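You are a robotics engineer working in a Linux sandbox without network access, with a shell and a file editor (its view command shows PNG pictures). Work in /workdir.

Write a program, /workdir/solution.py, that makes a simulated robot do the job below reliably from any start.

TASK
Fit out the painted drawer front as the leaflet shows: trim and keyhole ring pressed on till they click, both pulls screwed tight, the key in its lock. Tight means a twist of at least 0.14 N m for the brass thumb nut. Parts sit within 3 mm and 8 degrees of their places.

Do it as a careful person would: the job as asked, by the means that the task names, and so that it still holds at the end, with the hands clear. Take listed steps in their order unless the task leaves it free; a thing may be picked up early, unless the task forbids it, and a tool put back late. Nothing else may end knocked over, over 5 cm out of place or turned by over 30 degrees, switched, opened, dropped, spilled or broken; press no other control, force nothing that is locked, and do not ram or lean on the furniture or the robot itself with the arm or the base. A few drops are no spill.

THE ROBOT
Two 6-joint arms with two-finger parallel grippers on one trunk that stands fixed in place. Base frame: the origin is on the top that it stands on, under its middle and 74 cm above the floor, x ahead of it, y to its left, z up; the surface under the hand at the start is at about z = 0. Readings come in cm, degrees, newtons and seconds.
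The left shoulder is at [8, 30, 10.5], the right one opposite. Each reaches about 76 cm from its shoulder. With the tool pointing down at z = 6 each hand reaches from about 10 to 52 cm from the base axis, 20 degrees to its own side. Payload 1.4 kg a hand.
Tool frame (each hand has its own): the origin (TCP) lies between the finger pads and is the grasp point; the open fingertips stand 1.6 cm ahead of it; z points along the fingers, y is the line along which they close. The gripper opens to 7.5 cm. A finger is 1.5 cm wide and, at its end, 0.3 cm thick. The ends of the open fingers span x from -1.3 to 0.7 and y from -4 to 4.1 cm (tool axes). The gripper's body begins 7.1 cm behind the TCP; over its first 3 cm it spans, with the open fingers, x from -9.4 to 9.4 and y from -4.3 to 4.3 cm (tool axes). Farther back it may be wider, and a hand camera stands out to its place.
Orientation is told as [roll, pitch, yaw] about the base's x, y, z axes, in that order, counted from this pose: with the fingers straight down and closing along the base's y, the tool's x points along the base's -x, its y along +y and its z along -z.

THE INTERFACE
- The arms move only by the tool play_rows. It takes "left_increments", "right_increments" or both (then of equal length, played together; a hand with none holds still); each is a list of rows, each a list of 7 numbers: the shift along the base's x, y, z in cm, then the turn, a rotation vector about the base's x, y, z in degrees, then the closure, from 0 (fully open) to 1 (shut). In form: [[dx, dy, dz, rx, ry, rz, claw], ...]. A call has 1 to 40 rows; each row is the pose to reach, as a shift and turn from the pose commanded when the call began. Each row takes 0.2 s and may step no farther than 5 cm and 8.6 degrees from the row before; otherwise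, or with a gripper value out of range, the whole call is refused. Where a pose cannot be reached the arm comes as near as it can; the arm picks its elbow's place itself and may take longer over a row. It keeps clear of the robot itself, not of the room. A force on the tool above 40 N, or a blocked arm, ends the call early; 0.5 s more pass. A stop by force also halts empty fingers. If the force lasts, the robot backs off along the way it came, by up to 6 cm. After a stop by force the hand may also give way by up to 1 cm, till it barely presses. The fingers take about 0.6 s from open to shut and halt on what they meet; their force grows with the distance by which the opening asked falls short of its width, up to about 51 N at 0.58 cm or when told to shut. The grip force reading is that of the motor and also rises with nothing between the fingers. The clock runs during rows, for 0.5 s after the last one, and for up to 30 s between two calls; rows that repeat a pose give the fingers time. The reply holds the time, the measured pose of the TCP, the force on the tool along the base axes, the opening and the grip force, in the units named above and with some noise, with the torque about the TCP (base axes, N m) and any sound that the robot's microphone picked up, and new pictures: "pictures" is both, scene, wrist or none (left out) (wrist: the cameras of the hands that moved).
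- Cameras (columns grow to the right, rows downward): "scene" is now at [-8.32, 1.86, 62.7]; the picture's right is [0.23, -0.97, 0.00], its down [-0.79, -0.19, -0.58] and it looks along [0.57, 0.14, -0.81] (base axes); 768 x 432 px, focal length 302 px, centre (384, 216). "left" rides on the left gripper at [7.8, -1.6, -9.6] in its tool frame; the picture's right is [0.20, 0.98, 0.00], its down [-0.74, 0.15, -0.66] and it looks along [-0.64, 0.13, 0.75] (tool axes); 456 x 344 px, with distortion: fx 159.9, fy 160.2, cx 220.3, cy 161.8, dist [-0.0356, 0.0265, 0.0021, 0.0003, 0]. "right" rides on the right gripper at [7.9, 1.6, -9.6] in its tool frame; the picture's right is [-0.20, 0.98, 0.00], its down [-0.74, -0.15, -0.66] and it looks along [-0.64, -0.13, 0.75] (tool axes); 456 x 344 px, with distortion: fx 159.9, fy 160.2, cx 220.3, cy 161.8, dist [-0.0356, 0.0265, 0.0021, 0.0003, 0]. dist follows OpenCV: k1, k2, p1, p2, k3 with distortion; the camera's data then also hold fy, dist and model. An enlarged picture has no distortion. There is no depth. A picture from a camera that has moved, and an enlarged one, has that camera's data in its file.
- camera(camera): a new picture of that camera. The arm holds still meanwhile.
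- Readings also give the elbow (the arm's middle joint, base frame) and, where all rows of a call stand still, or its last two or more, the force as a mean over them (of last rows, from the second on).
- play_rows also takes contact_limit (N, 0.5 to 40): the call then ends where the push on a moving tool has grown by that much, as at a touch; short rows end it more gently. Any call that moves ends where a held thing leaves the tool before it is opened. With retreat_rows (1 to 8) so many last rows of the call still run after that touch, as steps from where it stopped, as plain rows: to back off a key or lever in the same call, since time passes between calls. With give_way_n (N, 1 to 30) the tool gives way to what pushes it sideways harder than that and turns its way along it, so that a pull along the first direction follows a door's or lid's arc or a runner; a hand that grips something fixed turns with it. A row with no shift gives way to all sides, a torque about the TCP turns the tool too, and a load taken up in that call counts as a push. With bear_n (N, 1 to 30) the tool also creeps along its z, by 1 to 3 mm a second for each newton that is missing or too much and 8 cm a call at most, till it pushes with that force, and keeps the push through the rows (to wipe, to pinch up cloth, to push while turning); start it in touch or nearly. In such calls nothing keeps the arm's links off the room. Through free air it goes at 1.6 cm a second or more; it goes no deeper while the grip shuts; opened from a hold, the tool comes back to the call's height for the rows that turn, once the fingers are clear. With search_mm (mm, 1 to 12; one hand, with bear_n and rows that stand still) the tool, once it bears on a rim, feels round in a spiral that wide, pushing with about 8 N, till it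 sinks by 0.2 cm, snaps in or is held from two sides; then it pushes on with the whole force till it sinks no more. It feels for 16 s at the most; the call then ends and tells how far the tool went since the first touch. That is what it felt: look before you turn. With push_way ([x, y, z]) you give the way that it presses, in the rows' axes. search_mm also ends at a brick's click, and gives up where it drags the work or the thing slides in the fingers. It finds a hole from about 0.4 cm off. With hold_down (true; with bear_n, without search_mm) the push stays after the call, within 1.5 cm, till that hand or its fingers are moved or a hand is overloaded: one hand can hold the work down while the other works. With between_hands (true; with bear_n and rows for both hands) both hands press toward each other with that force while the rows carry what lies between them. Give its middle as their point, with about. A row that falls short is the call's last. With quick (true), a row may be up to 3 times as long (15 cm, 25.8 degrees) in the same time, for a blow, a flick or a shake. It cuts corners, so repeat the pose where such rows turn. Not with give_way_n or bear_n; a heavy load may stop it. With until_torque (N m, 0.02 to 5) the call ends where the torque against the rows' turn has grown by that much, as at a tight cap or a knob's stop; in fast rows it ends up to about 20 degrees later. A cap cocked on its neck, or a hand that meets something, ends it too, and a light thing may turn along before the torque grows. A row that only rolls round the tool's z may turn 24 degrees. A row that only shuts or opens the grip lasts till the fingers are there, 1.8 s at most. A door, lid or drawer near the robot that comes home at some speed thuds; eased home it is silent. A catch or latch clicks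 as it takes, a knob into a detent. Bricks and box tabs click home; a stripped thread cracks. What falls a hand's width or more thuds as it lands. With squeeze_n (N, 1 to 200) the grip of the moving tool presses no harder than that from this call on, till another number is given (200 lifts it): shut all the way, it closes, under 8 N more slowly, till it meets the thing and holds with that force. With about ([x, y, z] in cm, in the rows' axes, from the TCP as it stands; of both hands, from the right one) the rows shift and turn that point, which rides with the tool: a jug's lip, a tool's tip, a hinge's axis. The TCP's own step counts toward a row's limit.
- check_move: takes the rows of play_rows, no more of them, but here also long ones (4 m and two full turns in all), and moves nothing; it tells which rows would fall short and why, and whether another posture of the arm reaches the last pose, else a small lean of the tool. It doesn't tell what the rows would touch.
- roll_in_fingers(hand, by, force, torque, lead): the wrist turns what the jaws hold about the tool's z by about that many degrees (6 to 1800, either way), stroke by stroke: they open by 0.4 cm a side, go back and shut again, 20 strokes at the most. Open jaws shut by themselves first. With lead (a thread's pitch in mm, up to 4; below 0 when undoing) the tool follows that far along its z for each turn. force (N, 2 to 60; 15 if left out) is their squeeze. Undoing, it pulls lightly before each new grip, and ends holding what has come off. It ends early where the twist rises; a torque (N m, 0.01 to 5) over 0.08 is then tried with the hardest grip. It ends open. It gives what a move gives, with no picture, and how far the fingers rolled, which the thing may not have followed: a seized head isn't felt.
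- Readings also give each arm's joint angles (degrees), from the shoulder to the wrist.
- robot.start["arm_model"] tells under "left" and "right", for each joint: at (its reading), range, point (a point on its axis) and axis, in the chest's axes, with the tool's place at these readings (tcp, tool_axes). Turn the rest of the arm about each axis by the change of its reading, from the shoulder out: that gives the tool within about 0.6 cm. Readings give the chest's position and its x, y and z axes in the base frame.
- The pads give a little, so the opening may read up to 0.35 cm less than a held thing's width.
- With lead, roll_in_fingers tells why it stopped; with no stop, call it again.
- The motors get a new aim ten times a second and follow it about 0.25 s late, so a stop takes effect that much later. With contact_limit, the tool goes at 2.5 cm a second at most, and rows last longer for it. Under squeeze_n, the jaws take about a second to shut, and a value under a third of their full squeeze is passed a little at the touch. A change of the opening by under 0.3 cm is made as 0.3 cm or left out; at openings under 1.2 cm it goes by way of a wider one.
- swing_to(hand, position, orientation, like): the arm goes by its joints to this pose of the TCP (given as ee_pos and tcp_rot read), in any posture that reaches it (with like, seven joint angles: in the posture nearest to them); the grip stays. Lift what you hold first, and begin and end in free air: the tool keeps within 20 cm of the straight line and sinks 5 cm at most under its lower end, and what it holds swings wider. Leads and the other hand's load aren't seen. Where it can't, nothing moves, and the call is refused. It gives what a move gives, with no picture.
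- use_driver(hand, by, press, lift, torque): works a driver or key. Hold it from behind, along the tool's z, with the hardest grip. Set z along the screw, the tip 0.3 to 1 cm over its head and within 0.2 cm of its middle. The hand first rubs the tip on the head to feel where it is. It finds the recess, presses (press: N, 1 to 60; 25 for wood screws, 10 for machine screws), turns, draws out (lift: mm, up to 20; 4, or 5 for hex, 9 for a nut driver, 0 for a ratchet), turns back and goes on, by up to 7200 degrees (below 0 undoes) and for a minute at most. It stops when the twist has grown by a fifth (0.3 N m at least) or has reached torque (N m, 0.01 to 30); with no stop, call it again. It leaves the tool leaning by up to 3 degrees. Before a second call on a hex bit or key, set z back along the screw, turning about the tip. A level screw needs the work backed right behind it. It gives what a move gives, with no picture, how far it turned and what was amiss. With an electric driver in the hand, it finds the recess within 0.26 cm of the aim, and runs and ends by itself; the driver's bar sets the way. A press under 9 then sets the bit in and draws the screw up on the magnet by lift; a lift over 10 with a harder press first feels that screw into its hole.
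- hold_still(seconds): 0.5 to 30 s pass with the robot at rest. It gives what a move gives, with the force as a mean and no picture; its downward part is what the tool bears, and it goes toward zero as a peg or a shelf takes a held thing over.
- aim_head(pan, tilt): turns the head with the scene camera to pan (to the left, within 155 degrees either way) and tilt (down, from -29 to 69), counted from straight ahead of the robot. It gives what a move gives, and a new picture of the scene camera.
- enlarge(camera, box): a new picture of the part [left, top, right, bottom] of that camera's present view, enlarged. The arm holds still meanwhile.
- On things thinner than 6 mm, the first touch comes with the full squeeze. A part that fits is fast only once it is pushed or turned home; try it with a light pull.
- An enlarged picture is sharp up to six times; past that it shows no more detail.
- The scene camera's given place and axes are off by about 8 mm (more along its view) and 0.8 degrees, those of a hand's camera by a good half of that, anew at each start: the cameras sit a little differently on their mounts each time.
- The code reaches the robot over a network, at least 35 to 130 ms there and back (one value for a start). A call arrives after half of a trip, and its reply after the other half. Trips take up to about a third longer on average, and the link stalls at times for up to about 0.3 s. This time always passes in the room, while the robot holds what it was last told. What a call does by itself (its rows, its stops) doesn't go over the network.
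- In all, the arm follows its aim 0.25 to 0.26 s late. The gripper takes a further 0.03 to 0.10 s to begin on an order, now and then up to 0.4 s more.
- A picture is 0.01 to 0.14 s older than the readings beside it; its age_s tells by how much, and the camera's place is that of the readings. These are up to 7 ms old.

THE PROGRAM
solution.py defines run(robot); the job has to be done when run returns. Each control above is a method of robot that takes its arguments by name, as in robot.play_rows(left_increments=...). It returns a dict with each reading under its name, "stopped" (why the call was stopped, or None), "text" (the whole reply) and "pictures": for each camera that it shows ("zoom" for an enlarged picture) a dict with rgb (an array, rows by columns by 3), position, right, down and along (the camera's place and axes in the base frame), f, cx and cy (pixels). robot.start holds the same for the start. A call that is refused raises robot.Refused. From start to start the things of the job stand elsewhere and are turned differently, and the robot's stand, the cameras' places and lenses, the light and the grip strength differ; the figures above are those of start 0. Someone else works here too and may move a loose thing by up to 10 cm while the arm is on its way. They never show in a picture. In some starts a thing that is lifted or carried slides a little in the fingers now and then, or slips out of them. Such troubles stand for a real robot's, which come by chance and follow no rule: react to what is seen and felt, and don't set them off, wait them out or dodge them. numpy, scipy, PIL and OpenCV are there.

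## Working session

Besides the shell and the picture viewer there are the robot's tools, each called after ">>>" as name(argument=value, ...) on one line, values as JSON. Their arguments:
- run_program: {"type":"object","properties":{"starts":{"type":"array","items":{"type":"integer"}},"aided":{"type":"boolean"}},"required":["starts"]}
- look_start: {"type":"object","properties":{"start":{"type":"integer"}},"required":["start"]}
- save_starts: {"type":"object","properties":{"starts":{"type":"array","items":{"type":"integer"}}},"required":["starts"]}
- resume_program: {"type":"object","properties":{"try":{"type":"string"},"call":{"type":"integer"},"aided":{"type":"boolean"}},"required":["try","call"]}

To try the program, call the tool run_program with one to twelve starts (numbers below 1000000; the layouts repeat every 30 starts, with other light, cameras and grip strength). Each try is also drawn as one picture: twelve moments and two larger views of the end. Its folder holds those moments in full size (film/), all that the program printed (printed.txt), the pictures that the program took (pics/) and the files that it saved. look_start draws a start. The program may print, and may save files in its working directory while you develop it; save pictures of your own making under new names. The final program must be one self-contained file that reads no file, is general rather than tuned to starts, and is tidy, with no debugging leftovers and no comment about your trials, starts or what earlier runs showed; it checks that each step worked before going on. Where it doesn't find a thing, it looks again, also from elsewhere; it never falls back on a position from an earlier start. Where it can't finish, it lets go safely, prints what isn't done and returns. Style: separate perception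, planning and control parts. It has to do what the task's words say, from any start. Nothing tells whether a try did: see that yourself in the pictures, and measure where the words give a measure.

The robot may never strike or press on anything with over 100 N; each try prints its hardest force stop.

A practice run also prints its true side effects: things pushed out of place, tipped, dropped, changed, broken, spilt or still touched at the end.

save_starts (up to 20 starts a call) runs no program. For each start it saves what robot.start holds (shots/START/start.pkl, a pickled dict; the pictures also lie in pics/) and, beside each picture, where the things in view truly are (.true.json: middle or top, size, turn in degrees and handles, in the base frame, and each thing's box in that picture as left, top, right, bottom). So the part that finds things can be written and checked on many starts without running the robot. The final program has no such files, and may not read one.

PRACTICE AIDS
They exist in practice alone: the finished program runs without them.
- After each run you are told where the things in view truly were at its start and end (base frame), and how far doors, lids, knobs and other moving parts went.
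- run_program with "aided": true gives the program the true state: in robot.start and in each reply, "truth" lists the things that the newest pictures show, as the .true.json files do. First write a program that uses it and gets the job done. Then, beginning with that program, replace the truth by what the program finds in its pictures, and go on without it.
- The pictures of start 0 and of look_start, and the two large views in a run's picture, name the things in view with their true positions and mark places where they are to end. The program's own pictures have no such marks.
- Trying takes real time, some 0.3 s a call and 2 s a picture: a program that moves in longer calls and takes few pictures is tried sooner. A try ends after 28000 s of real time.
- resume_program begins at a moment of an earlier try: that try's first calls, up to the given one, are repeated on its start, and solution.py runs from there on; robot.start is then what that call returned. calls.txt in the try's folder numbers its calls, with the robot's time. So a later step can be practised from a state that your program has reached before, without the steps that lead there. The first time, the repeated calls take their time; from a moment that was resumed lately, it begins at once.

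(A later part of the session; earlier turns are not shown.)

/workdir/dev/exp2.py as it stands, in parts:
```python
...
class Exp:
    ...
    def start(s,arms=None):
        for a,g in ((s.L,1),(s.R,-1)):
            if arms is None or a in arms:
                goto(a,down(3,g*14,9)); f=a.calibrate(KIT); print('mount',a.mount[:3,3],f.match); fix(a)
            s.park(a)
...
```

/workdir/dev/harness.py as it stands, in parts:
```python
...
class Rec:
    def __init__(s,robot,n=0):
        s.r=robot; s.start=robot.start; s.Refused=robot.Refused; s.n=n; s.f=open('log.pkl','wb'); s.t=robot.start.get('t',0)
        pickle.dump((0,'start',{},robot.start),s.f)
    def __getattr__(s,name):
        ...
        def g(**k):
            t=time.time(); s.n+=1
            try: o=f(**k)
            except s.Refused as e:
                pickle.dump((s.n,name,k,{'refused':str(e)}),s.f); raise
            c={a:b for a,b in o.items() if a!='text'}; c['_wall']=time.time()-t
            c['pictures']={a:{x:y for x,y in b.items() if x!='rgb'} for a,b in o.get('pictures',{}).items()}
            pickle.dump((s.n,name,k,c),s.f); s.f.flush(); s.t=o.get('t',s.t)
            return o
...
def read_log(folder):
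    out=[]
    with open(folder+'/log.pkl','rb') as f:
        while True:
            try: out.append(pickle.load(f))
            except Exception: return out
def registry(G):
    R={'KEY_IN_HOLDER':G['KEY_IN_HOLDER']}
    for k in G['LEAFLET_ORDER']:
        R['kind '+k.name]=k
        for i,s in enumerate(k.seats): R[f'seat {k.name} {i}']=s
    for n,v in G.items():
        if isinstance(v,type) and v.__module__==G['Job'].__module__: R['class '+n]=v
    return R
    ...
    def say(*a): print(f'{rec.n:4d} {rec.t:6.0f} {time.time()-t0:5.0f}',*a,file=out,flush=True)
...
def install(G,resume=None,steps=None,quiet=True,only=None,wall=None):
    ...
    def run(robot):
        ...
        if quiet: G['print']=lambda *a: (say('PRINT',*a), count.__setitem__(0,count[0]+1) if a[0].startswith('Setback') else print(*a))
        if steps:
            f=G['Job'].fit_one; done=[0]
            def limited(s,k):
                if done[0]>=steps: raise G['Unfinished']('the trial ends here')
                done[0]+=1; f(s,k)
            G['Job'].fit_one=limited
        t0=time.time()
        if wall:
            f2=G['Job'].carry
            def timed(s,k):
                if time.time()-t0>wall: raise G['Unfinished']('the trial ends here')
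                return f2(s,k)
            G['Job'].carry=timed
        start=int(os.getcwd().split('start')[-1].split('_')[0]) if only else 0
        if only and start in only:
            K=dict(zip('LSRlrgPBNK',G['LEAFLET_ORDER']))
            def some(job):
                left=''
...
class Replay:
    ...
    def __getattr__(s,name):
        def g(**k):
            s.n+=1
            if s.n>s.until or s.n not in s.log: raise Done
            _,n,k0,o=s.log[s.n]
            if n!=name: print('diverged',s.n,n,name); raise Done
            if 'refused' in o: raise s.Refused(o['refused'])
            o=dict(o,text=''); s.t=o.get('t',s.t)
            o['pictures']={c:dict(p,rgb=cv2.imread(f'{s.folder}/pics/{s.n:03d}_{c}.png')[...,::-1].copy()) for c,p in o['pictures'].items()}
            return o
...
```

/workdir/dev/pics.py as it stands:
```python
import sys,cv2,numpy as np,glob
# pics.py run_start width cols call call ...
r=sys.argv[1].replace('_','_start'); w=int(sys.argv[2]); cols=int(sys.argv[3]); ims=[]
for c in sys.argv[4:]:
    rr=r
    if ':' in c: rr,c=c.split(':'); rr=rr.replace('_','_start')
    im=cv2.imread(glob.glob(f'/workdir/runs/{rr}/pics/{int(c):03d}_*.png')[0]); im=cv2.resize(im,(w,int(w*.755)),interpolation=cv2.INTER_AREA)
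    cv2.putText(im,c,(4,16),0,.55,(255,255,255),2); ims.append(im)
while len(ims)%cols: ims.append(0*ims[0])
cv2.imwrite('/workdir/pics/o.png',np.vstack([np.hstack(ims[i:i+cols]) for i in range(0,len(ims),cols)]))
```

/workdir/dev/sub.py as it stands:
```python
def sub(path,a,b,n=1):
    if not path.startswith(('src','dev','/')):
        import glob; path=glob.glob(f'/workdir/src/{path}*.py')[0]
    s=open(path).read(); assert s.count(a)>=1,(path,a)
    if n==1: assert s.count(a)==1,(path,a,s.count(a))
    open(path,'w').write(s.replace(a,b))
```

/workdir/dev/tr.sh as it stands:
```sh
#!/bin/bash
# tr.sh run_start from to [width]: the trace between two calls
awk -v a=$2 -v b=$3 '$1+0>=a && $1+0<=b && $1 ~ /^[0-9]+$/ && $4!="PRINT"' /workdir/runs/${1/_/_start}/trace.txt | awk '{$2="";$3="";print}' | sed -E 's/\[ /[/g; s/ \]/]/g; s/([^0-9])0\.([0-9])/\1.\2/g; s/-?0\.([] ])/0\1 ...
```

View /workdir/pics/o.png

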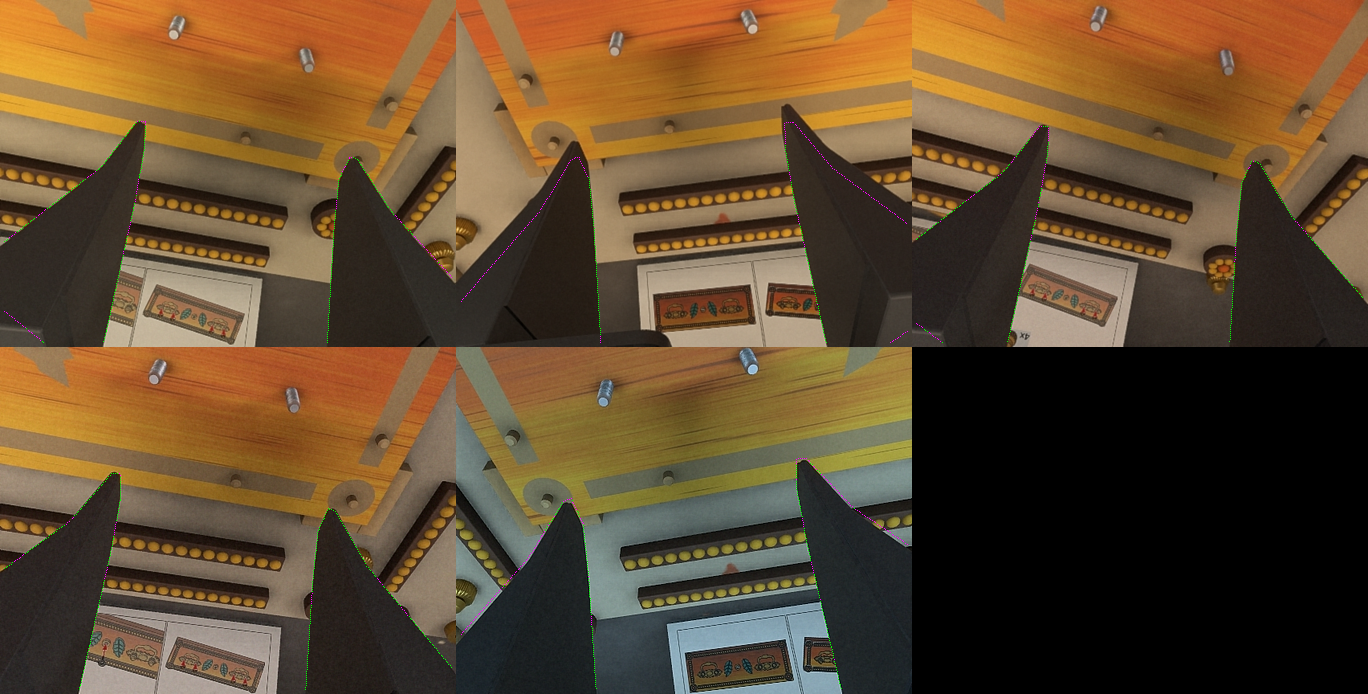

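```bash
cd /workdir && ls runs/019_start0 | head -30 | tr '\n' ' '; ls runs/019_start0/pics | wc -l;  ls runs/019_start0/pics | grep png | tr '\n' ' ' | cut -c1-300; echo; ls runs/019_start0/pics | grep png | tail -5; du -sh runs/019*; df -h . | tail -1
```

```text
calls.txt film film.png job_0.pkl job_687.pkl job_901.pkl log.pkl pics printed.txt solution.py trace.txt 976
000_left.png 000_right.png 000_scene.png 004_scene.png 005_zoom.png 006_zoom.png 007_zoom.png 008_zoom.png 011_zoom.png 012_zoom.png 014_zoom.png 015_zoom.png 018_zoom.png 019_zoom.png 021_zoom.png 022_zoom.png 027_zoom.png 028_zoom.png 032_zoom.png 033_zoom.png 035_zoom.png 036_zoom.png 038_zoom.pn

938_zoom.png
949_zoom.png
950_zoom.png
953_zoom.png
954_zoom.png
129M	runs/019_start0
82M	runs/019_start1
140M	runs/019_start11
187M	runs/019_start2
62M	runs/019_start3
185M	runs/019_start4
99M	runs/019_start5
160M	runs/019_start6
/dev/vda        252G  3.5G   78G   5% /
```

```bash
cd /workdir && head -24 runs/019_start0/calls.txt | cut -c1-110; wc -l runs/019_start0/calls.txt; python3 - <<'E'
import sys; sys.path.insert(0,'dev')
from harness import read_log
L=read_log('runs/019_start0')
print([(e[0],e[1][:4],len(e[2].get('left_increments',e[2].get('right_increments',[])))) for e in L[:24]])
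E
```

```text
1 2.8 s play_rows
2 5.3 s play_rows
3 6.5 s aim_head
4 6.5 s enlarge
5 6.7 s enlarge
6 6.8 s enlarge
7 6.9 s enlarge
8 16.3 s play_rows
9 16.3 s enlarge
10 16.7 s enlarge
11 19.8 s play_rows
12 19.9 s enlarge
13 19.9 s enlarge
14 22.6 s play_rows
15 22.6 s enlarge
16 22.7 s enlarge
17 24.2 s play_rows
18 24.2 s enlarge
19 24.3 s enlarge
20 25.9 s play_rows
21 27.1 s play_rows
22 28.3 s play_rows
23 28.3 s enlarge
24 28.4 s enlarge
912 runs/019_start0/calls.txt
[(0, 'star', 0), (1, 'play', 10), (2, 'play', 10), (3, 'aim_', 0), (4, 'enla', 0), (5, 'enla', 0), (6, 'enla', 0), (7, 'enla', 0), (8, 'play', 15), (9, 'enla', 0), (10, 'enla', 0), (11, 'play', 12), (12, 'enla', 0), (13, 'enla', 0), (14, 'play', 8), (15, 'enla', 0), (16, 'enla', 0), (17, 'play', 3), (18, 'enla', 0), (19, 'enla', 0), (20, 'play', 4), (21, 'play', 2), (22, 'play', 3), (23, 'enla', 0)]
```

```bash
cd /workdir && python3 - <<'E'
import sys; sys.path.insert(0,'dev')
from sub import sub
sub('dev/harness.py',"def registry(G):","""@functools.lru_cache(None)
def picture_files(folder):
    L=read_log(folder); calls=[e[0] for e in L[1:] if e[3].get('pictures')]
    files=sorted((f for f in glob.glob(folder+'/pics/*.png') if not os.path.basename(f).startswith('000')),key=lambda f:int(os.path.basename(f).split('_')[0]))
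    return dict(zip(calls[::-1],files[::-1])) if len(files)>len(calls)+3 else dict(zip(calls,files))
def registry(G):""")
sub('dev/harness.py',"cv2.imread(f'{s.folder}/pics/{s.n:03d}_{c}.png')","cv2.imread(picture_files(s.folder)[s.n])")
sub('dev/harness.py',"            t=time.time(); s.n+=1\n","            t=time.time(); s.n+=1\n            if t>s.deadline: raise Done\n")
sub('dev/harness.py',"s.t=robot.start.get('t',0)\n","s.t=robot.start.get('t',0); s.deadline=1e99\n")
sub('dev/harness.py',"        if wall:\n","        if wall:\n            rec.deadline=t0+wall+420\n")
sub('dev/harness.py',"        except Exception:\n            say(traceback","        except Done: say('CUT OFF'); print('cut off')\n        except Exception:\n            say(traceback")
sub('dev/pics.py',"glob.glob(f'/workdir/runs/{rr}/pics/{int(c):03d}_*.png')[0]","picture_files(f'/workdir/runs/{rr}')[int(c)]")
sub('dev/pics.py',"import sys,cv2","from harness import picture_files\nimport sys,cv2")
E
rm pics/o.png; python3 dev/pics.py 019_0 450 3 697 705 720 724 885 901
```

```text
(no output)
```

View /workdir/pics/o.png

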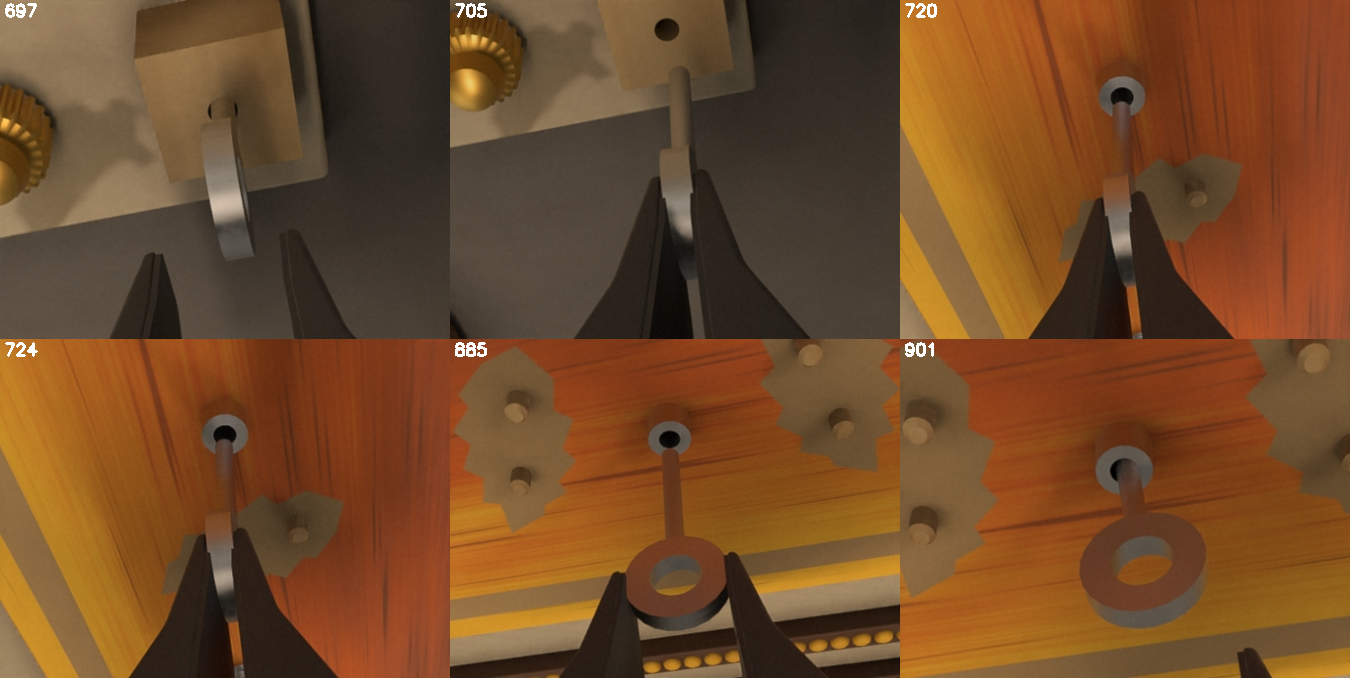

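```bash
cd /workdir && dev/tr.sh 019_1 212 295 190 | cut -c1-190 | grep -v 'measure\|travel' | head -60
```

```text
212 ===== thumb nut cpu 24 rss 226
212 SETBACK the thumb nut can't be taken where it lies
212 BACK OFF right F[-.2 -.6 -.2] M[.02 -.01 .02] gap2.38 g.0 s[-.2 -.2 .2]
214 set_gap 3.38 [-2.11 -13.36 5.47] y90 l15 F[-.9 -1. -.3] M[.03 .03 -.02] gap3.36 g.0 s[-.05 .03 -.02]
215 plan thumb nut [15.46 -39.07 -2.11] y155 t1 q.86 right cost 7.6 take [15.46 -39.1 -.46] y110 l1 -> seat [1.6 -16.7 1.1] y75 t0 [1.59 -16.75 2.75] y75 l0 .2s
218 plan thumb nut [15.31 -38.98 -1.99] y152 t0 q.79 right cost 1.1 take [15.32 -39.03 -.34] y107 l0 -> seat [1.6 -16.7 1.1] y15 t0 [1.55 -16.71 2.75] y15 l0 .2s
225 set_gap .00 [15.35 -39.06 -.57] y105 l0 F[0 -.2 -.3] M[.01 -.01 .04] gap2.03 g52.0 s[.02 -.02 .01]
228 watch loc[.09 .05 -.06 .08 -.05 -.08] m.90 dH [-.02 .17 -.04 .06 .22 -.05] m.75
231 watch loc[.04 .02 -.1 .17 .06 -.18] m.73 dH [.04 -.04 .02 -.34 -.51 .03] m.83 err [-.01 .04 2.71 -.12 -.03 -.22]
234 watch loc[-.08 -.01 .04 -.09 -.09 .08] m.79 dH [.03 0 .03 .07 -.24 .08] m.86 err [-.25 -.29 1.22 -.37 -.23 -.05]
237 watch loc[-.05 .03 0 -.01 -.04 .16] m.79 dH [-.01 0 0 .05 .15 .05] m.87 err [-.18 -.09 1.24 -.03 -.09 .54]
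240 watch loc[-.02 .04 0 .04 -.04 .07] m.79 dH [0 -.01 0 -.16 .36 -.01] m.84 err [-.04 .1 .98 .01 .02 .22]
243 watch loc[-.01 .01 0 0 -.02 .01] m.79 dH [0 .01 -.01 .21 .02 -.12] m.84 err [-.03 .1 .98 .22 .03 .09]
246 watch loc[-.01 .01 0 .01 0 .01] m.79 dH [0 0 .01 -.12 .04 .04] m.84 err [-.03 .1 .97 .1 .07 .12]
249 watch loc[-.01 -.01 -.01 0 .04 .01] m.76 dH [-.02 -.01 -.02 .19 .31 -.05] m.81 err [.11 -.03 .91 .25 .46 -.22]
250 sink [.07 .2 .54 .45 .36 -.03] F[.3 2.4 3.7] M[-.28 .18 .02] gap2.03 g51.7 s[-.08 -.19 -.44]
251 roll 31 .0 {} miss [.43 .15 -.05 1.62 -.22 .1] F[2.3 2.4 2.2] M[-.17 .06 .04] gap2.03 g51.8 s[-.39 -.44 -.35] None
254 caught True [.01 .02 .02] span 234
255 set_gap 3.00 [1.81 -16.43 3.06] y-69 l1 F[.1 .6 -1.4] M[0 0 -.03] gap3.04 g.0 s[-.03 0 .02]
256 roll 11 3.4 {'quick': True} miss [.17 .02 -.21 -.8 .76 -.05] F[1.2 1.6 .4] M[-.04 .06 -.01] gap3.44 g.0 s[-.19 -.02 .23] None
258 height .544 m.82 loc[-.13 .05 -.08 -.02 -.13 -.13] m.80
259 roll 14 1.9 {'quick': True} miss [.34 .02 .03 .06 1.4 .45] F[0 .8 .4] M[.04 -.18 .02] gap2.05 g19.9 s[-.44 -.12 .28] None
260 roll 11 3.4 {'quick': True} miss [-.02 .05 .2 -.83 .63 -.56] F[1. 2.4 1.2] M[.01 .01 -.04] gap3.34 g.1 s[-.42 -.16 .09] None
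262 height .449 m.78 loc[-.1 .02 -.11 .11 .17 -.11] m.80
263 roll 14 1.9 {'quick': True} miss [.24 .02 0 -.3 1. .53] F[.6 .2 .2] M[.03 -.04 .08] gap2.11 g20.5 s[-.58 -.22 .15] None
264 roll 11 3.4 {'quick': True} miss [0 .04 .15 -.84 .04 -.56] F[.8 1.7 .5] M[-.03 .05 -.04] gap3.4 g.0 s[-.57 -.26 0] None
266 height .407 m.85 loc[-.05 -.03 -.03 -.01 -.1 -.26] m.78
267 roll 14 1.9 {'quick': True} miss [.3 .03 -.05 -.44 .81 .82] F[1.5 1.8 -.2] M[.05 -.2 .02] gap2.11 g24.5 s[-.85 -.29 .09] None
268 roll 11 3.4 {'quick': True} miss [-.04 .13 .03 -.84 .03 -.38] F[.5 1.2 .1] M[-.01 .03 0] gap3.4 g.0 s[-.81 -.41 .06] None
270 height .340 m.79 loc[-.17 .11 -.07 .04 -.02 .07] m.79
271 roll 14 1.9 {'quick': True} miss [.2 .08 0 -.22 .8 .42] F[1.9 1.8 .6] M[.02 -.12 .05] gap2.11 g24.2 s[-.87 -.62 .11] None
272 roll 11 3.4 {'quick': True} miss [-.02 .06 .11 -.63 .08 -.58] F[.6 2.5 -.7] M[-.03 .03 0] gap3.4 g.1 s[-.85 -.67 0] None
274 height .303 m.82 loc[-.13 .07 0 0 -.18 .03] m.82
275 roll 14 1.9 {'quick': True} miss [.21 .05 -.08 -.12 1.05 .62] F[2.4 3.1 .1] M[-.05 .14 .07] gap2.05 g18.8 s[-.96 -.81 .1] None
276 roll 11 3.4 {'quick': True} miss [-.02 .03 .18 -.63 .06 -.28] F[1.4 3.1 1.1] M[-.07 .03 -.02] gap3.36 g.0 s[-.94 -.83 -.08] None
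278 height .163 m.83 loc[-.08 -.01 -.07 .03 .07 -.12] m.77
279 roll 14 1.9 {'quick': True} miss [.33 .01 .13 -.12 .82 .22] F[.7 1.9 1.9] M[.02 -.12 .06] gap2.05 g20.1 s[-1.2 -.84 -.16] None
280 roll 11 3.4 {'quick': True} miss [-.08 .05 -.17 -.74 .49 -.09] F[1.3 1.5 .7] M[-.03 .03 -.03] gap3.34 g.1 s[-1.12 -.89 .02] None
282 height .184 m.81 loc[-.06 .02 -.02 -.04 -.15 -.05] m.83
283 roll 14 1.9 {'quick': True} miss [.19 .07 -.13 -.5 1.39 .71] F[-.4 -2.1 -.5] M[.11 -.16 .09] gap2.11 g19.7 s[-1.25 -.98 .18] None
284 roll 11 3.4 {'quick': True} miss [.07 .08 .13 -1.32 .07 -.89] F[.3 .4 .5] M[.03 .04 .01] gap3.4 g.1 s[-1.31 -1.05 .05] None
286 height .113 m.84 loc[-.05 .04 -.02 .06 -.17 -.11] m.83
287 roll 14 1.9 {'quick': True} miss [.25 .04 .06 -.02 1.07 .91] F[.3 2.4 0] M[.08 -.14 .02] gap2.11 g24.4 s[-1.54 -1.13 .02] None
288 roll 11 3.4 {'quick': True} miss [-.08 -.08 .09 -.56 .32 -1.09] F[1. 2.4 .5] M[-.05 .03 -.05] gap3.4 g.0 s[-1.45 -1.05 -.07] None
290 height -.001 m.83 loc[-.1 .04 -.06 -.02 .03 .06] m.83
291 roll 38 .0 {'until_torque': .19} miss [-.04 .17 -.03 .1 .1 108.97] F[.4 1. .3] M[.23 -.06 -.02] gap2.07 g52.5 s[0 0 0] STOPPED 6 (right hand): the torque grew by the amount
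292 set_gap 3.40 [1.52 -16.63 2.9] y166 l0 F[.1 .1 .2] M[-.01 .02 -.01] gap3.38 g.1 s[.01 .05 .07]
295 height .064 m.81 loc[0 .14 .06 .19 -.4 .02] m.78
295 ===== thumb nut cpu 30 rss 226
295 plan thumb nut [15.87 -35.06 -2.11] y160 t1 q.86 right cost 11.9 take [15.92 -35.1 -.4] y-35 l7 -> STOP [-18. -10.84 -3.27] y90 t8 [-18. -10.97 -1.57] y90 l0 1.2s
```

```bash
cd /workdir && for r in 019_1 019_3 019_5 019_6; do echo $r; dev/tr.sh $r 0 2000 | grep -E 'height|until|caught|sink' | sed -E 's/^[0-9]+ height ([-.0-9]+) m([.0-9]+).*/h\1/; s/ *\{.until_torque.: .19\} miss/ TIGHT/; s/ s\[.*\] / /; s/gap.*g[0-9.]+//; s/\(.*//' | awk '/^h/{printf "%s ",$0;next}{print}' | cut -c1-230 | head -32; done
```

```text
019_1
40 sink [.25 .03 1.21 .05 .03 .09] F[.1 1. -1.] M[-.02 .02 -.01]  s[-.24 -.03 -.05]
137 sink [.03 -.12 1.37 -.21 -.29 .01] F[0 .5 -1.] M[-.03 0 .01]  s[-.02 .13 -.21]
173 sink [.25 -.13 .9 -.15 -.1 .35] F[.4 .5 -.1] M[-.03 .05 0]  s[-.25 .17 -.24]
203 sink [.19 .11 .8 .03 -.24 -.16] F[.9 2.5 0] M[-.03 .06 .02]  s[-.18 -.11 -.13]
250 sink [.07 .2 .54 .45 .36 -.03] F[.3 2.4 3.7] M[-.28 .18 .02]  s[-.08 -.19 -.44]
254 caught True [.01 .02 .02] span 234
h.544 h.449 h.407 h.340 h.303 h.163 h.184 h.113 h-.001 291 roll 38 .0 TIGHT [-.04 .17 -.03 .1 .1 108.97] F[.4 1. .3] M[.23 -.06 -.02]  STOPPED 6 
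h.064 343 sink [.05 -.12 .57 -.2 -.06 .18] F[-1.5 .1 4.2] M[.01 -.04 .07]  s[-.04 .12 -.46]
347 caught True [-.03 -.06 .01] span 234
h.516 h.467 h.400 h.346 h.266 h.208 h.139 h.088 h.012 384 roll 38 .0 TIGHT [.11 -.28 0 -.13 .03 109.18] F[-1.3 .6 1.3] M[-.03 -.29 .03]  STOPPED 5 
h.025 
019_3
43 sink [.02 -.03 1.64 .26 .07 -.01] F[.9 1. .3] M[.04 .02 .03]  s[-.02 .05 -.48]
97 sink [.05 .02 .74 .03 -.03 -.31] F[1. -.2 -.6] M[-.02 .02 .04]  s[-.04 -.04 -.09]
136 sink [.46 .04 1.21 .21 -.6 -.05] F[.7 1. 4.8] M[.06 -.1 .11]  s[-.44 -.04 -.51]
192 sink [-.02 .1 .86 .31 .19 -.05] F[.8 -.6 -.4] M[.02 .02 .02]  s[.02 -.09 -.23]
230 sink [-.01 .17 .57 .77 .12 .35] F[-.8 -.5 2.8] M[-.19 .09 -.01]  s[0 -.15 -.49]
234 caught True [0 .06 .03] span 234
h.503 h.516 h.404 h.305 h.364 h.225 h.184 h.109 h.020 271 roll 38 .0 TIGHT [.15 .11 0 .62 -.14 107.81] F[0 -1. 2.2] M[.14 -.01 .01]  STOPPED 5 
h.041 295 sink [.04 .14 .58 .27 .03 -.17] F[1.8 2.5 5.7] M[-.21 .11 -.01]  s[-.05 -.13 -.49]
299 caught True [.01 .04 .02] span 234
h.494 h.460 h.403 h.345 h.249 h.205 h.140 h.097 h.001 336 roll 38 .0 TIGHT [.09 .15 -.03 .42 -.03 103.75] F[.2 -.2 .9] M[.09 .02 -.01]  STOPPED 7 
h.018 
019_5
39 sink [-.07 -.11 .77 .05 .3 .11] F[.6 -2.1 -1.5] M[-.01 .03 0]  s[.02 .12 .32]
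148 sink [.13 -.11 1.34 -.03 -.27 -.04] F[2.5 -.3 -.8] M[-.02 .02 .03]  s[-.13 .1 -.2]
188 sink [-.13 -.21 .51 .22 .24 -.11] F[.8 -.5 -.1] M[-.03 0 .03]  s[.12 .19 .11]
224 sink [.22 -.12 1.24 -.02 -.66 -.14] F[.6 -1.1 2.4] M[.05 -.1 -.05]  s[-.22 .11 -.54]
260 sink [-.09 .03 .58 .03 .12 .05] F[.6 -.7 -3.1] M[.17 .06 .04]  s[.11 -.05 -.49]
264 caught True [-.08 -.07 -.04] span 234
h.530 h.477 h.405 h.352 h.271 h.202 h.136 h.088 h-.010 301 roll 38 .0 TIGHT [0 -.25 .09 -.54 .51 4.22] F[-.9 1. .1] M[-.05 -.02 .33]  None
302 roll 38 .0 TIGHT [-.05 .07 -.13 -.71 -.3 -2.66] F[.3 -1.4 1.] M[.13 .12 .08]  None
303 roll 7 .0 TIGHT [.05 .19 -.11 -.01 -.12 1.53] F[.8 -.3 .2] M[-.05 -.05 .48]  None
h.019 307 roll 38 .0 TIGHT [1.68 -1.3 .22 -4.1 -3.5 13.63] F[-.6 .1 -.1] M[-.01 -.03 .02]  STOPPED 36 
h.014 339 sink [-.08 -.09 .53 -.43 .01 -.09] F[-1.2 2. 4.6] M[.01 -.08 .02]  s[.07 .09 -.44]
343 caught True [-.01 -.07 .03] span 240
h.483 h.401 h.327 h.282 h.258 h.161 h.098 h.034 376 roll 38 .0 TIGHT [-.02 -.04 -.01 -.33 -.95 .59] F[.3 -.1 -.4] M[.22 .05 .04]  None
377 roll 38 .0 TIGHT [-.04 -.01 -.03 0 -.64 .52] F[1. 0 .8] M[.01 -.04 .12]  None
378 roll 9 .0 TIGHT [-.03 -.01 0 -.02 -.38 1.65] F[2.7 .7 .1] M[-.05 -.02 .32]  None
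h.028 382 roll 38 .0 TIGHT [-.17 -.05 .01 -.03 -.39 1.88] F[-.5 1.3 0] M[-.03 .05 .1]  None
383 roll 38 .0 TIGHT [.06 .19 -.01 -.05 -.18 1.76] F[-.7 .4 .1] M[-.09 -.06 .45]  None
384 roll 8 .0 TIGHT [-.06 -.08 0 .3 -.12 -1.97] F[.9 .4 .6] M[-.01 .05 .15]  None
h-.026 388 roll 38 .0 TIGHT [-.25 -.09 .06 -.16 -.61 2.4] F[-.9 1.4 -.1] M[-.03 -.01 .21]  None
389 roll 38 .0 TIGHT [.06 .21 .01 .16 -.39 1.34] F[-1. -.7 .4] M[-.09 -.16 .37]  None
390 roll 9 .0 TIGHT [-.03 -.03 -.05 .36 .29 -2.59] F[-.8 -.1 .9] M[.04 .01 .12]  None
h-.006 394 roll 38 .0 TIGHT [-.19 -.09 -.11 .31 -.1 2.2] F[0 -.9 -.4] M[0 0 .3]  None
395 roll 38 .0 TIGHT [0 .09 -.05 -.02 -.32 .73] F[-.9 .9 -.1] M[-.04 -.06 .32]  None
396 roll 9 .0 TIGHT [-.08 -.08 -.08 -.15 .15 -2.07] F[-.9 1.4 .6] M[-.06 -.09 .14]  None
h-.051 400 roll 38 .0 TIGHT [-.26 -.07 .02 .1 -.12 2.33] F[.3 -1.8 .1] M[.07 .02 .28]  None
401 roll 38 .0 TIGHT [.05 .13 -.04 -.15 -.43 0] F[.9 .1 -.1] M[.01 .03 .2]  None
402 roll 8 .0 TIGHT [.01 0 -.06 .03 -.13 -.36] F[.1 -1.7 0] M[-.08 -.17 .21]  None
h-.028 406 roll 38 .0 TIGHT [-.27 -.06 -.05 .14 -.57 2.05] F[1. .2 .5] M[-.11 0 .25]  None
407 roll 38 .0 TIGHT [-.05 .1 -.09 .13 .13 -.4] F[.3 -.6 0] M[-.01 -.09 .3]  None
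408 roll 8 .0 TIGHT [.01 .06 -.08 -.16 -.38 .45] F[3.4 -1. .1] M[.15 .17 .25]  None
h-.053 412 roll 38 .0 TIGHT [-.3 -.11 -.01 .12 -.29 2.49] F[2.4 -1.9 .4] M[.01 -.01 .33]  None
413 roll 38 .0 TIGHT [.03 .15 -.1 -.25 -.13 -.61] F[.2 -.1 .7] M[-.01 -.01 .15]  None
019_6
36 sink [.12 -.09 1.11 -.1 .1 -.04] F[.1 1.1 -.7] M[-.03 -.02 -.01]  s[-.11 .1 .05]
78 sink [-.03 -.17 .59 -.43 .04 -.03] F[.2 .5 -.7] M[.01 .01 0]  s[.03 .16 .08]
118 sink [.17 .06 .61 .34 -.03 -.11] F[.4 .4 2.7] M[-.11 .12 .01]  s[-.17 -.05 -.52]
122 caught True [.18 -.12 -.02] span 234
h.601 h.530 h.490 h.395 h.326 h.278 h.216 h.093 h.083 h.074 163 roll 38 .0 TIGHT [.44 .94 -.03 1.7 -.97 1.85] F[-.5 -3.7 .2] M[.11 .06 .13]  None
164 roll 38 .0 TIGHT [1.14 1.93 -.01 .97 -5.86 108.92] F[.5 .9 .6] M[.02 .03 .01]  STOPPED 1 
h.029 191 sink [.17 .01 .51 -.06 -.23 -.27] F[-2.6 1.1 4.3] M[-.03 0 .02]  s[-.16 0 -.41]
264 sink [.14 .08 .63 -.14 -.47 .06] F[-1.3 -.2 2.8] M[0 -.06 .03]  s[-.14 -.07 -.53]
290 sink [-.08 -.04 .52 .17 -.05 .06] F[-.2 .2 3.7] M[-.01 .04 -.02]  s[.07 .04 -.43]
333 sink [0 -.02 .73 -.1 -.36 .09] F[-.3 1.4 4.7] M[-.02 .04 .01]  s[.01 .02 -.52]
```

```bash
cd /workdir && dev/tr.sh 019_3 52 208 175 | grep -v 'travel\|watch loc.*m.[0-9]*$' | awk 'NR<=48' | sed -E 's/loc\[[^]]*\] //' | cut -c1-150; grep -A22 'survey:' runs/019_start1/trace.txt | grep 'nut' | head -8
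```

```text
52 measure m.93 -> back plate [1.67 -13.4 -.1] y180 t1 q.88 d [.07 .1 -.1 .46 .99 -.16]
52 ===== bail cpu 10 rss 200
52 plan bail [1.05 33.56 -1.54] y0 t1 q.94 left cost 3.5 take [-3.23 33.51 -.13] y90 l1 -> seat [1.6 13.5 .5] y0 t0 [-2.7 13.45 1.85] y90 l0 .0s
55 calibrate left [8.08 -1.37 -10.27] m.91
56 look m.92
59 measure m.85 -> bail [1.01 33.52 -1.58] y0 t0 q.91 d [-.05 -.04 -.04 .19 -.37 .03]
59 plan bail [1.01 33.52 -1.53] y0 t0 q.91 left cost 2.4 take [-3.28 33.46 -.15] y90 l0 -> seat [1.6 13.5 .5] y0 t0 [-2.7 13.45 1.85] y90 l0 .0s
62 measure m.82 -> bail [1. 33.52 -1.57] y0 t0 q.91 d [0 -.01 -.04 -.23 0 -.06]
66 set_gap .00 [-3.33 33.4 -.32] y89 l1 F[-.7 .5 0] M[0 .01 .01] gap1.49 g55.2 s[0 0 -.01]
72 watch m.93 dH [0 -.01 .01 -.18 -.21 -.14] m.73 err [.22 .41 3.73 .64 -.76 -.03]
75 watch m.93 dH [-.01 -.01 .01 -.18 .02 .05] m.71 err [-.52 .15 1.76 .17 .26 .36]
78 watch m.92 dH [.01 -.01 -.01 .03 .12 -.01] m.71 err [-.21 -.07 1.26 .14 .99 -.06]
81 watch m.92 dH [0 -.02 -.01 .07 -.25 -.15] m.70 err [0 -.14 1.47 -.12 -.01 -.17]
84 watch m.93 dH [0 0 .01 -.09 .27 0] m.73 err [0 -.15 1.48 -.2 .25 -.2]
87 watch m.93 dH [0 .01 0 -.06 .07 .03] m.72 err [.12 -.08 1.75 -.25 -.34 -.14]
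90 watch m.92 dH [0 0 0 .01 .1 0] m.71 err [.15 -.01 1.79 -.08 -.35 .26]
93 watch m.92 dH [-.01 -.01 .01 0 -.1 0] m.69 err [.13 0 1.78 -.11 -.41 .2]
96 watch m.92 dH [0 -.01 .01 .04 -.19 -.12] m.72 err [-.08 -.02 1.57 -.06 -.21 -.42]
97 sink [.05 .02 .74 .03 -.03 -.31] F[1. -.2 -.6] M[-.02 .02 .04] gap1.47 g54.6 s[-.04 -.04 -.09]
98 wriggle [0 -.09 -.41 .06 .52 .51] F[-.7 0 -1.2] M[-.05 .03 .02] gap1.49 g55.0 s[-.04 .05 .02]
100 watch m.93 dH [0 -.01 .01 -.25 .28 0] m.61 err [-.09 -.11 .28 -.24 .71 .17]
101 press 0 clicked False [0 0 0] F[.1 -.4 0] M[-.07 .02 0] gap1.49 g54.9 s[-.16 0 -.11]
102 set_gap 2.34 [-2.64 13.28 1.88] y90 l1 F[-.5 .4 0] M[0 -.01 .03] gap2.39 g.1 s[.01 -.02 .06]
105 measure m.92 -> bail [1.59 13.41 .12] y0 t5 q.63 d [-.01 -.09 -.38 -.15 4.97 .3]
105 SETBACK the bail doesn't sit in its place
105 BACK OFF left F[.8 .1 0] M[.01 -.04 0] gap2.39 g.0 s[0 -.08 .32]
107 set_gap 3.39 [-2.5 13.44 5.08] y90 l0 F[-.1 .4 -.3] M[.02 .01 -.02] gap3.38 g.1 s[.02 -.03 .01]
108 plan bail [1.59 13.41 .12] y0 t5 q1.00 left cost 2.3 take [-2.58 13.34 1.83] y90 l5 -> seat [1.6 13.5 .5] y0 t0 [-2.7 13.45 1.85] y90 l0 .0s
111 measure m.88 -> bail [1.6 13.44 .09] y0 t5 q.61 d [.01 .03 -.02 .15 -.16 .19]
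111 survey:
111 plan bail [1.6 13.44 .09] y0 t5 q.61 left cost 2.2 take [-2.57 13.35 1.8] y90 l5 -> seat [1.6 13.5 .5] y0 t0 [-2.7 13.45 1.85] y90 l0 .0s
114 measure m.88 -> bail [1.58 13.44 .06] y0 t5 q.63 d [-.02 0 -.04 .18 .47 -.14]
117 set_gap .00 [-2.54 13.4 1.69] y90 l6 F[1. .1 .2] M[.09 .02 .03] gap1.49 g54.7 s[-.03 -.04 .03]
123 watch m.93 dH [-.01 -.04 .05 -.34 -.34 -.11] m.72 err [-.32 -.03 3.62 -.26 -.11 -.27]
126 watch m.92 dH [-.01 .01 0 -.16 .25 .09] m.71 err [.08 .01 1.72 -.37 .13 .2]
129 watch m.93 dH [.01 .01 -.02 .13 -.19 -.05] m.72 err [-.08 .04 1.52 -.15 .04 .09]
132 watch m.92 dH [0 -.01 .02 -.11 .06 .03] m.73 err [-.07 .04 1.53 -.27 .11 .13]
135 watch m.92 dH [0 -.02 -.01 .03 .01 .04] m.69 err [-.06 .06 1.43 .39 .23 .02]
136 sink [.46 .04 1.21 .21 -.6 -.05] F[.7 1. 4.8] M[.06 -.1 .11] gap1.47 g55.1 s[-.44 -.04 -.51]
137 wriggle [-.31 -.13 -.73 .16 .51 .12] F[.5 -.4 -1.] M[0 0 -.05] gap1.47 g54.8 s[-.13 .09 -.08]
139 watch m.93 dH [0 .02 .09 -.4 -.77 .17] m.65 err [0 -.1 .49 -.06 -.83 .21]
140 press 0 clicked False [0 0 0] F[-.1 -.4 .5] M[.04 .05 -.01] gap1.47 g55.1 s[-.27 .01 -.24]
142 set_gap 2.34 [-2.44 13.27 2.] y90 l0 F[.5 .5 -.4] M[.02 -.01 -.02] gap2.37 g.1 s[-.09 .1 -.01]
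145 measure m.92 -> bail [1.64 13.44 .11] y0 t5 q.60 d [.04 -.06 -.39 -.14 4.69 .11]
145 SETBACK the bail doesn't sit in its place
145 BACK OFF left F[-.5 .2 -1.] M[-.01 -.04 -.02] gap2.37 g.1 s[-.53 .08 -.03]
147 set_gap 3.37 [-1.41 13.26 5.72] y90 l1 F[-.8 -.4 .1] M[-.04 -.05 0] gap3.38 g.1 s[.05 .02 .01]
148 plan bail [1.64 13.44 .11] y0 t5 q1.00 left cost 2.6 take [-2.54 13.39 1.81] y90 l5 -> seat [1.6 13.5 .5] y0 t0 [-2.7 13.45 1.85] y90 l0 .0s
       thumb nut [21.06 44.7  -1.87] y-50 t121 q0.87 
       thumb nut [ 15.46 -39.07  -2.12] y155 t1 q0.86 
       thumb nut [ 15.87 -35.06  -2.13] y160 t1 q0.86 
       thumb nut [23.71 26.68 -3.51] y61 t1 q0.74 
       lost: ['thumb nut'] known 13
       thumb nut [ 13.42 -32.39  -2.19] y115 t0 q0.83 
 302    302   603 plan thumb nut [ 13.42 -32.39  -2.11] y115 t0 q0.83 right cost 10.4 take [ 13.36 -32.56  -0.39] y70 l7 -> STOP [-18.   -11.16  -3.27] y90 t8 [-18.   -11.13  -1.54] y90 l0 1.2s
 305    309   608   measure loc[ 0.08 -0.2   0.07 -0.09 -0.06 -0.02] m0.87 -> thumb nut [ 13.34 -32.32  -2.  ] y114 t0 q0.73 d [-0.08  0.07  0.11  0.35 -0.49 -0.79]
```

```bash
cd /workdir && python3 dev/pics.py 019_3 450 3 96 100 105 112 140 145
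```

```text
Traceback (most recent call last):
  File "/workdir/dev/pics.py", line 8, in <module>
    im=cv2.imread(picture_files(f'/workdir/runs/{rr}')[int(c)]); im=cv2.resize(im,(w,int(w*.755)),interpolation=cv2.INTER_AREA)
                  ~~~~~~~~~~~~~~~~~~~~~~~~~~~~~~~~~~~~^^^^^^^^
KeyError: 112
```

```bash
cd /workdir && dev/tr.sh 019_4 128 222 200 | sed -E 's/loc\[[^]]*\] //' | grep -v 'BACK\|survey' | cut -c1-165 | head -30; dev/tr.sh 019_11 7 40 200| sed -E 's/loc\[[^]]*\] //' | grep -v 'BACK\|survey\|HEARD' | cut -c1-185 | head -24;  grep -A22 'survey:' runs/019_start11/trace.txt | grep 'rosette' | head -5
```

```text
128 measure m.95 -> left leaf [.52 4.46 -.01] y0 t0 q.94 d [-.03 .04 -.01 .02 .09 .02]
128 ===== keyhole ring cpu 17 rss 210
128 plan keyhole ring [1.75 -7.91 .92] y-1 t43 q.44 left cost 9.1 take [2.55 -8. 2.59] y14 l15 -> seat [.4 0 0] y-45 t0 [0 .4 1.77] y-45 l30 .9s
129 travel left [2.65 -7.73 7.81] y13 l9 miss [.16 .26 .26] 3s
131 measure m.94 -> keyhole ring [2.3 -7.8 .95] y-3 t58 q.30 d [.55 .11 .03 .93 14.58 -3.37]
135 plan keyhole ring [2.49 -7.77 1.16] y-4 t64 q.52 left cost 13.2 take [3.05 -7.99 2.46] y6 l12 -> STOP [-4.16 -17.72 1.02] y-60 t45 [-4.11 -17.81 2.44] y-60 l15 .
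138 measure m.93 -> keyhole ring [2.12 -8.11 1.15] y-3 t58 q.40 d [-.36 -.34 -.02 .25 -5.54 .15]
141 set_gap .00 [3.14 -7.96 2.43] y6 l12 F[-.1 -.5 .1] M[-.02 -.01 0] gap.0 g43.0 s[.03 -.02 .01]
142 set_gap 1.00 [3.14 -7.96 2.43] y6 l12 F[-.1 .7 .2] M[0 .04 -.02] gap1.01 g.1 s[0 0 0]
143 plan keyhole ring [2.49 -7.77 1.16] y-4 t64 q.42 left cost 13.0 take [3.05 -7.99 2.46] y6 l12 -> STOP [-4.16 -17.72 1.02] y-60 t45 [-4.11 -17.81 2.44] y-60 l15 .
144 travel left [3.07 -7.85 7.87] y6 l12 miss [.02 .15 .41] 2s
146 measure m.95 -> keyhole ring [3.24 -7.95 1.2] y-4 t67 q.40 d [.76 -.17 .03 -.48 3.81 1.26]
150 plan keyhole ring [2.14 -7.91 1.] y13 t51 q.45 left cost 6.7 take [3.06 -7.95 2.62] y8 l14 -> seat [.4 0 0] y-45 t0 [-.08 .48 1.73] y-45 l38 .0s
153 measure m.92 -> keyhole ring [2.27 -7.86 1.02] y15 t58 q.26 d [.14 .05 .01 1.47 7.37 -2.66]
154 set_gap 5.00 [3.03 -7.94 4.45] y8 l15 F[-1.1 0 -.9] M[-.01 .01 -.02] gap5.0 g.0 s[-.01 -.08 .11]
155 plan keyhole ring [2.14 -7.91 1.] y13 t51 q.45 left cost 6.6 take [3.06 -7.95 2.62] y8 l14 -> seat [.4 0 0] y-45 t0 [-.08 .48 1.73] y-45 l38 .0s
156 travel left [3.04 -7.92 7.85] y8 l8 miss [-.01 .01 .22] 1s
158 measure m.93 -> keyhole ring [2.46 -7.84 1.03] y19 t66 q.39 d [.32 .07 .03 .7 15.29 -1.79]
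162 plan keyhole ring [2.45 -7.64 1.16] y18 t65 q.47 left cost 11.1 take [3.03 -7.77 2.46] y4 l8 -> STOP [-4.16 -17.72 1.02] y-60 t45 [-4.11 -17.81 2.44] y-60 l15 .9
165 measure m.93 -> keyhole ring [2.17 -7.93 1.15] y15 t59 q.40 d [-.28 -.29 -.01 -.16 -5.35 .13]
169 set_gap .00 [2.53 -7.77 2.53] y4 l7 F[.1 -.8 -.1] M[.01 .01 -.05] gap.0 g43.1 s[.12 -.31 -.04]
171 set_gap 1.00 [2.48 -7.62 2.33] y4 l8 F[-.2 -.7 -.4] M[.03 .01 -.01] gap1.01 g.1 s[.01 -.01 .01]
172 plan keyhole ring [2.17 -7.93 1.15] y15 t59 q.38 left cost 10.5 take [3.21 -8.04 2.66] y6 l16 -> seat [.4 0 0] y0 t0 [-.38 0 1.66] y0 l45 .8s
173 travel left [3.26 -8.01 8.04] y5 l9 miss [.01 .03 .4] 2s
175 measure m.94 -> keyhole ring [2.42 -7.69 1.16] y19 t67 q.30 d [.25 .24 0 2.38 7.45 -4.45]
180 set_gap 5.00 [3.27 -8.12 7.99] y5 l9 F[-.8 -.6 0] M[-.01 -.02 -.01] gap5.0 g.1 s[0 .01 -.01]
182 travel left [-3.38 27.07 17.12] y45 l23 miss [.1 -.13 .03] 4s
189 overview m.93 [1203 909]
189 search_near [0 -12. -2.]
190 travel left [-1.86 -10.9 10] y-30 l11 miss [-.1 .11 .19] 6s
7 overview m.91 [1257 873]
7 plan rosette [26.91 25.79 -1.97] y61 t179 q.96 left cost 49.9 take [26.92 25.19 -1.76] y-89 l38 -> STOP [-3.64 -12.63 1.79] y-30 t90 [-3.9 -12.66 2.37] y-49 l54 3.0s
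8 travel left [1.63 13.84 8.93] y-0 l10 miss [.18 -.16 .07] 11s
9 calibrate left [7.75 -1.63 -10.06] m.94
10 look m.96
11 travel left [26.36 25.62 7.25] y-83 l40 miss [-.56 .42 3.84] 5s
13 measure m.90 -> rosette [26.79 25.8 -1.83] y61 t179 q.88 d [-.12 .01 .15 -1.07 .36 .4]
13 plan rosette [26.79 25.8 -1.83] y61 t179 q.88 left cost 43.3 take [26.8 25.2 -1.61] y-89 l37 -> STOP [-3.64 -12.63 1.79] y-30 t90 [-3.9 -12.66 2.37] y-49 l54 2.7s
16 measure m.95 -> rosette [26.76 25.79 -1.8] y61 t176 q.94 d [-.03 0 .03 1.49 -3.64 -.26]
18 set_gap 5.80 [25.26 26.36 7.01] y-88 l41 F[-1.5 .4 3.3] M[-.31 -.15 -.42] gap5.75 g.0 s[-.03 .06 .16]
19 plan rosette [26.76 25.79 -1.8] y61 t176 q.88 left cost 52.6 take [26.76 25.19 -1.59] y-86 l38 -> STOP [-3.64 -12.63 1.79] y-30 t90 [-3.9 -12.66 2.37] y-49 l54 2.8s
20 travel left [25.6 26.08 6.35] y-86 l41 miss [-1.18 .93 2.96] 4s
22 measure m.95 -> rosette [26.8 25.81 -1.81] y59 t179 q.96 d [.03 .01 -.01 -1.33 3.17 -1.8]
22 plan rosette [26.8 25.81 -1.81] y59 t179 q.96 left cost 43.4 take [26.78 25.21 -1.59] y-90 l37 -> STOP [-3.64 -12.63 1.79] y-30 t90 [-3.9 -12.66 2.37] y-49 l54 2.9s
25 measure m.96 -> rosette [26.78 25.78 -1.8] y59 t179 q.89 d [-.01 -.03 .01 -.23 -.24 -.48]
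27 set_gap 5.78 [25.17 26.56 6.25] y-92 l40 F[-3.3 .9 1.8] M[-.11 -.02 -.24] gap5.75 g.1 s[-.15 .16 .39]
28 plan rosette [26.78 25.78 -1.8] y59 t179 q.96 left cost 43.6 take [26.76 25.18 -1.58] y-91 l37 -> STOP [-3.64 -12.63 1.79] y-30 t90 [-3.9 -12.66 2.37] y-49 l54 3.1s
29 travel left [26.12 25.87 6.42] y-90 l38 miss [-.65 .73 3.01] 4s
31 measure m.96 -> rosette [26.77 25.8 -1.77] y59 t179 q.97 d [-.01 .02 .03 .48 -.51 .61]
31 plan rosette [26.77 25.8 -1.77] y59 t179 q.97 left cost 44.5 take [26.76 25.2 -1.56] y-90 l37 -> STOP [-3.64 -12.63 1.79] y-30 t90 [-3.9 -12.66 2.37] y-49 l54 2.8s
34 measure m.96 -> rosette [26.78 25.76 -1.75] y61 t179 q.86 d [.01 -.03 .03 -.14 .38 1.5]
36 set_gap 5.78 [24.85 25.97 5.57] y-93 l40 F[-6.4 .4 -.6] M[.01 -.02 -.24] gap5.75 g.0 s[-.51 .04 -.63]
37 plan rosette [26.78 25.76 -1.75] y61 t179 q.97 left cost 44.4 take [26.78 25.17 -1.53] y-88 l37 -> STOP [-3.64 -12.63 1.79] y-30 t90 [-3.9 -12.66 2.37] y-49 l54 2.8s
38 travel left [25.33 25.64 5.15] y-90 l38 miss [-1.47 .49 1.67] 4s
       rosette [26.91 25.79 -1.97] y61 t179 q0.96 
       rosette [ 18.86 -23.6   -2.02] y170 t0 q0.86 
       rosette [20.14 31.53 -2.01] y-129 t1 q0.86 
       rosette [ 20.17 -31.49  -2.02] y-179 t1 q0.84 
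   7      7    23 plan rosette [26.91 25.79 -1.97] y61 t179 q0.96 left cost 49.9 take [26.92 25.19 -1.76] y-89 l38 -> STOP [ -3.64 -12.63   1.79] y-30 t90 [ -3.9  -12.66   2.37] y-49 l54 3.0s
```

```bash
cd /workdir && python3 - <<'E'
import sys; sys.path.insert(0,'dev')
from harness import picture_files
print([c for c in picture_files('/workdir/runs/019_start4') if 128<c<180]); print([c for c in picture_files('/workdir/runs/019_start11') if c<45])
E
```

```text
[130, 131, 132, 133, 134, 135, 137, 138, 145, 146, 147, 148, 149, 150, 152, 153, 157, 158, 159, 160, 161, 162, 164, 165, 174, 175, 176, 177, 178, 179]
[3, 4, 5, 6, 7, 9, 10, 12, 13, 15, 16, 21, 22, 24, 25, 30, 31, 33, 34, 39, 40]
```

```bash
cd /workdir && python3 dev/pics.py 019_11 450 3 12 13 24 39 019_4:131 019_4:130; grep -E 'SETBACK' runs/019_start11/trace.txt | head -3 | cut -c1-420; grep -B3 -A18 'survey:' runs/019_start4/trace.txt | head -24 | cut -c1-90 | grep -E 'ring|nut|ros|known'
```

```text
  17     29    48 SETBACK stopped in row 4 (left hand): the arm was blocked (hand on something outside); the commanded pose is now the measured one
  26     43    70 SETBACK stopped in row 6 (left hand): the force on the tool passed its limit at 44 N (the readings are from after the stop); the commanded pose is now the measured one
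  35     56    92 SETBACK stopped in row 5 (left hand): the force on the tool passed its limit at 40 N (the readings are from after the stop); the commanded pose is now the measured one
       thumb nut [19.1  37.57 -0.44] y-159 t121 q0.91 
       thumb nut [15.46 33.65 -2.13] y49 t1 q0.88 
       rosette [19.37 25.05 -2.03] y-137 t1 q0.86 
       thumb nut [ 15.5  -39.08  -2.14] y155 t2 q0.86 
       thumb nut [ 15.51 -33.56  -2.14] y159 t2 q0.85 
       rosette [20.16 31.53 -2.  ] y44 t1 q0.84 
       rosette [ 20.57 -32.5   -2.01] y172 t1 q0.81 
       rosette [ 20.37 -24.59  -2.01] y-156 t1 q0.79 
       keyhole ring [ 1.76 -7.4   0.93] y-1 t44 q0.42 
       lost: [] known 16
```

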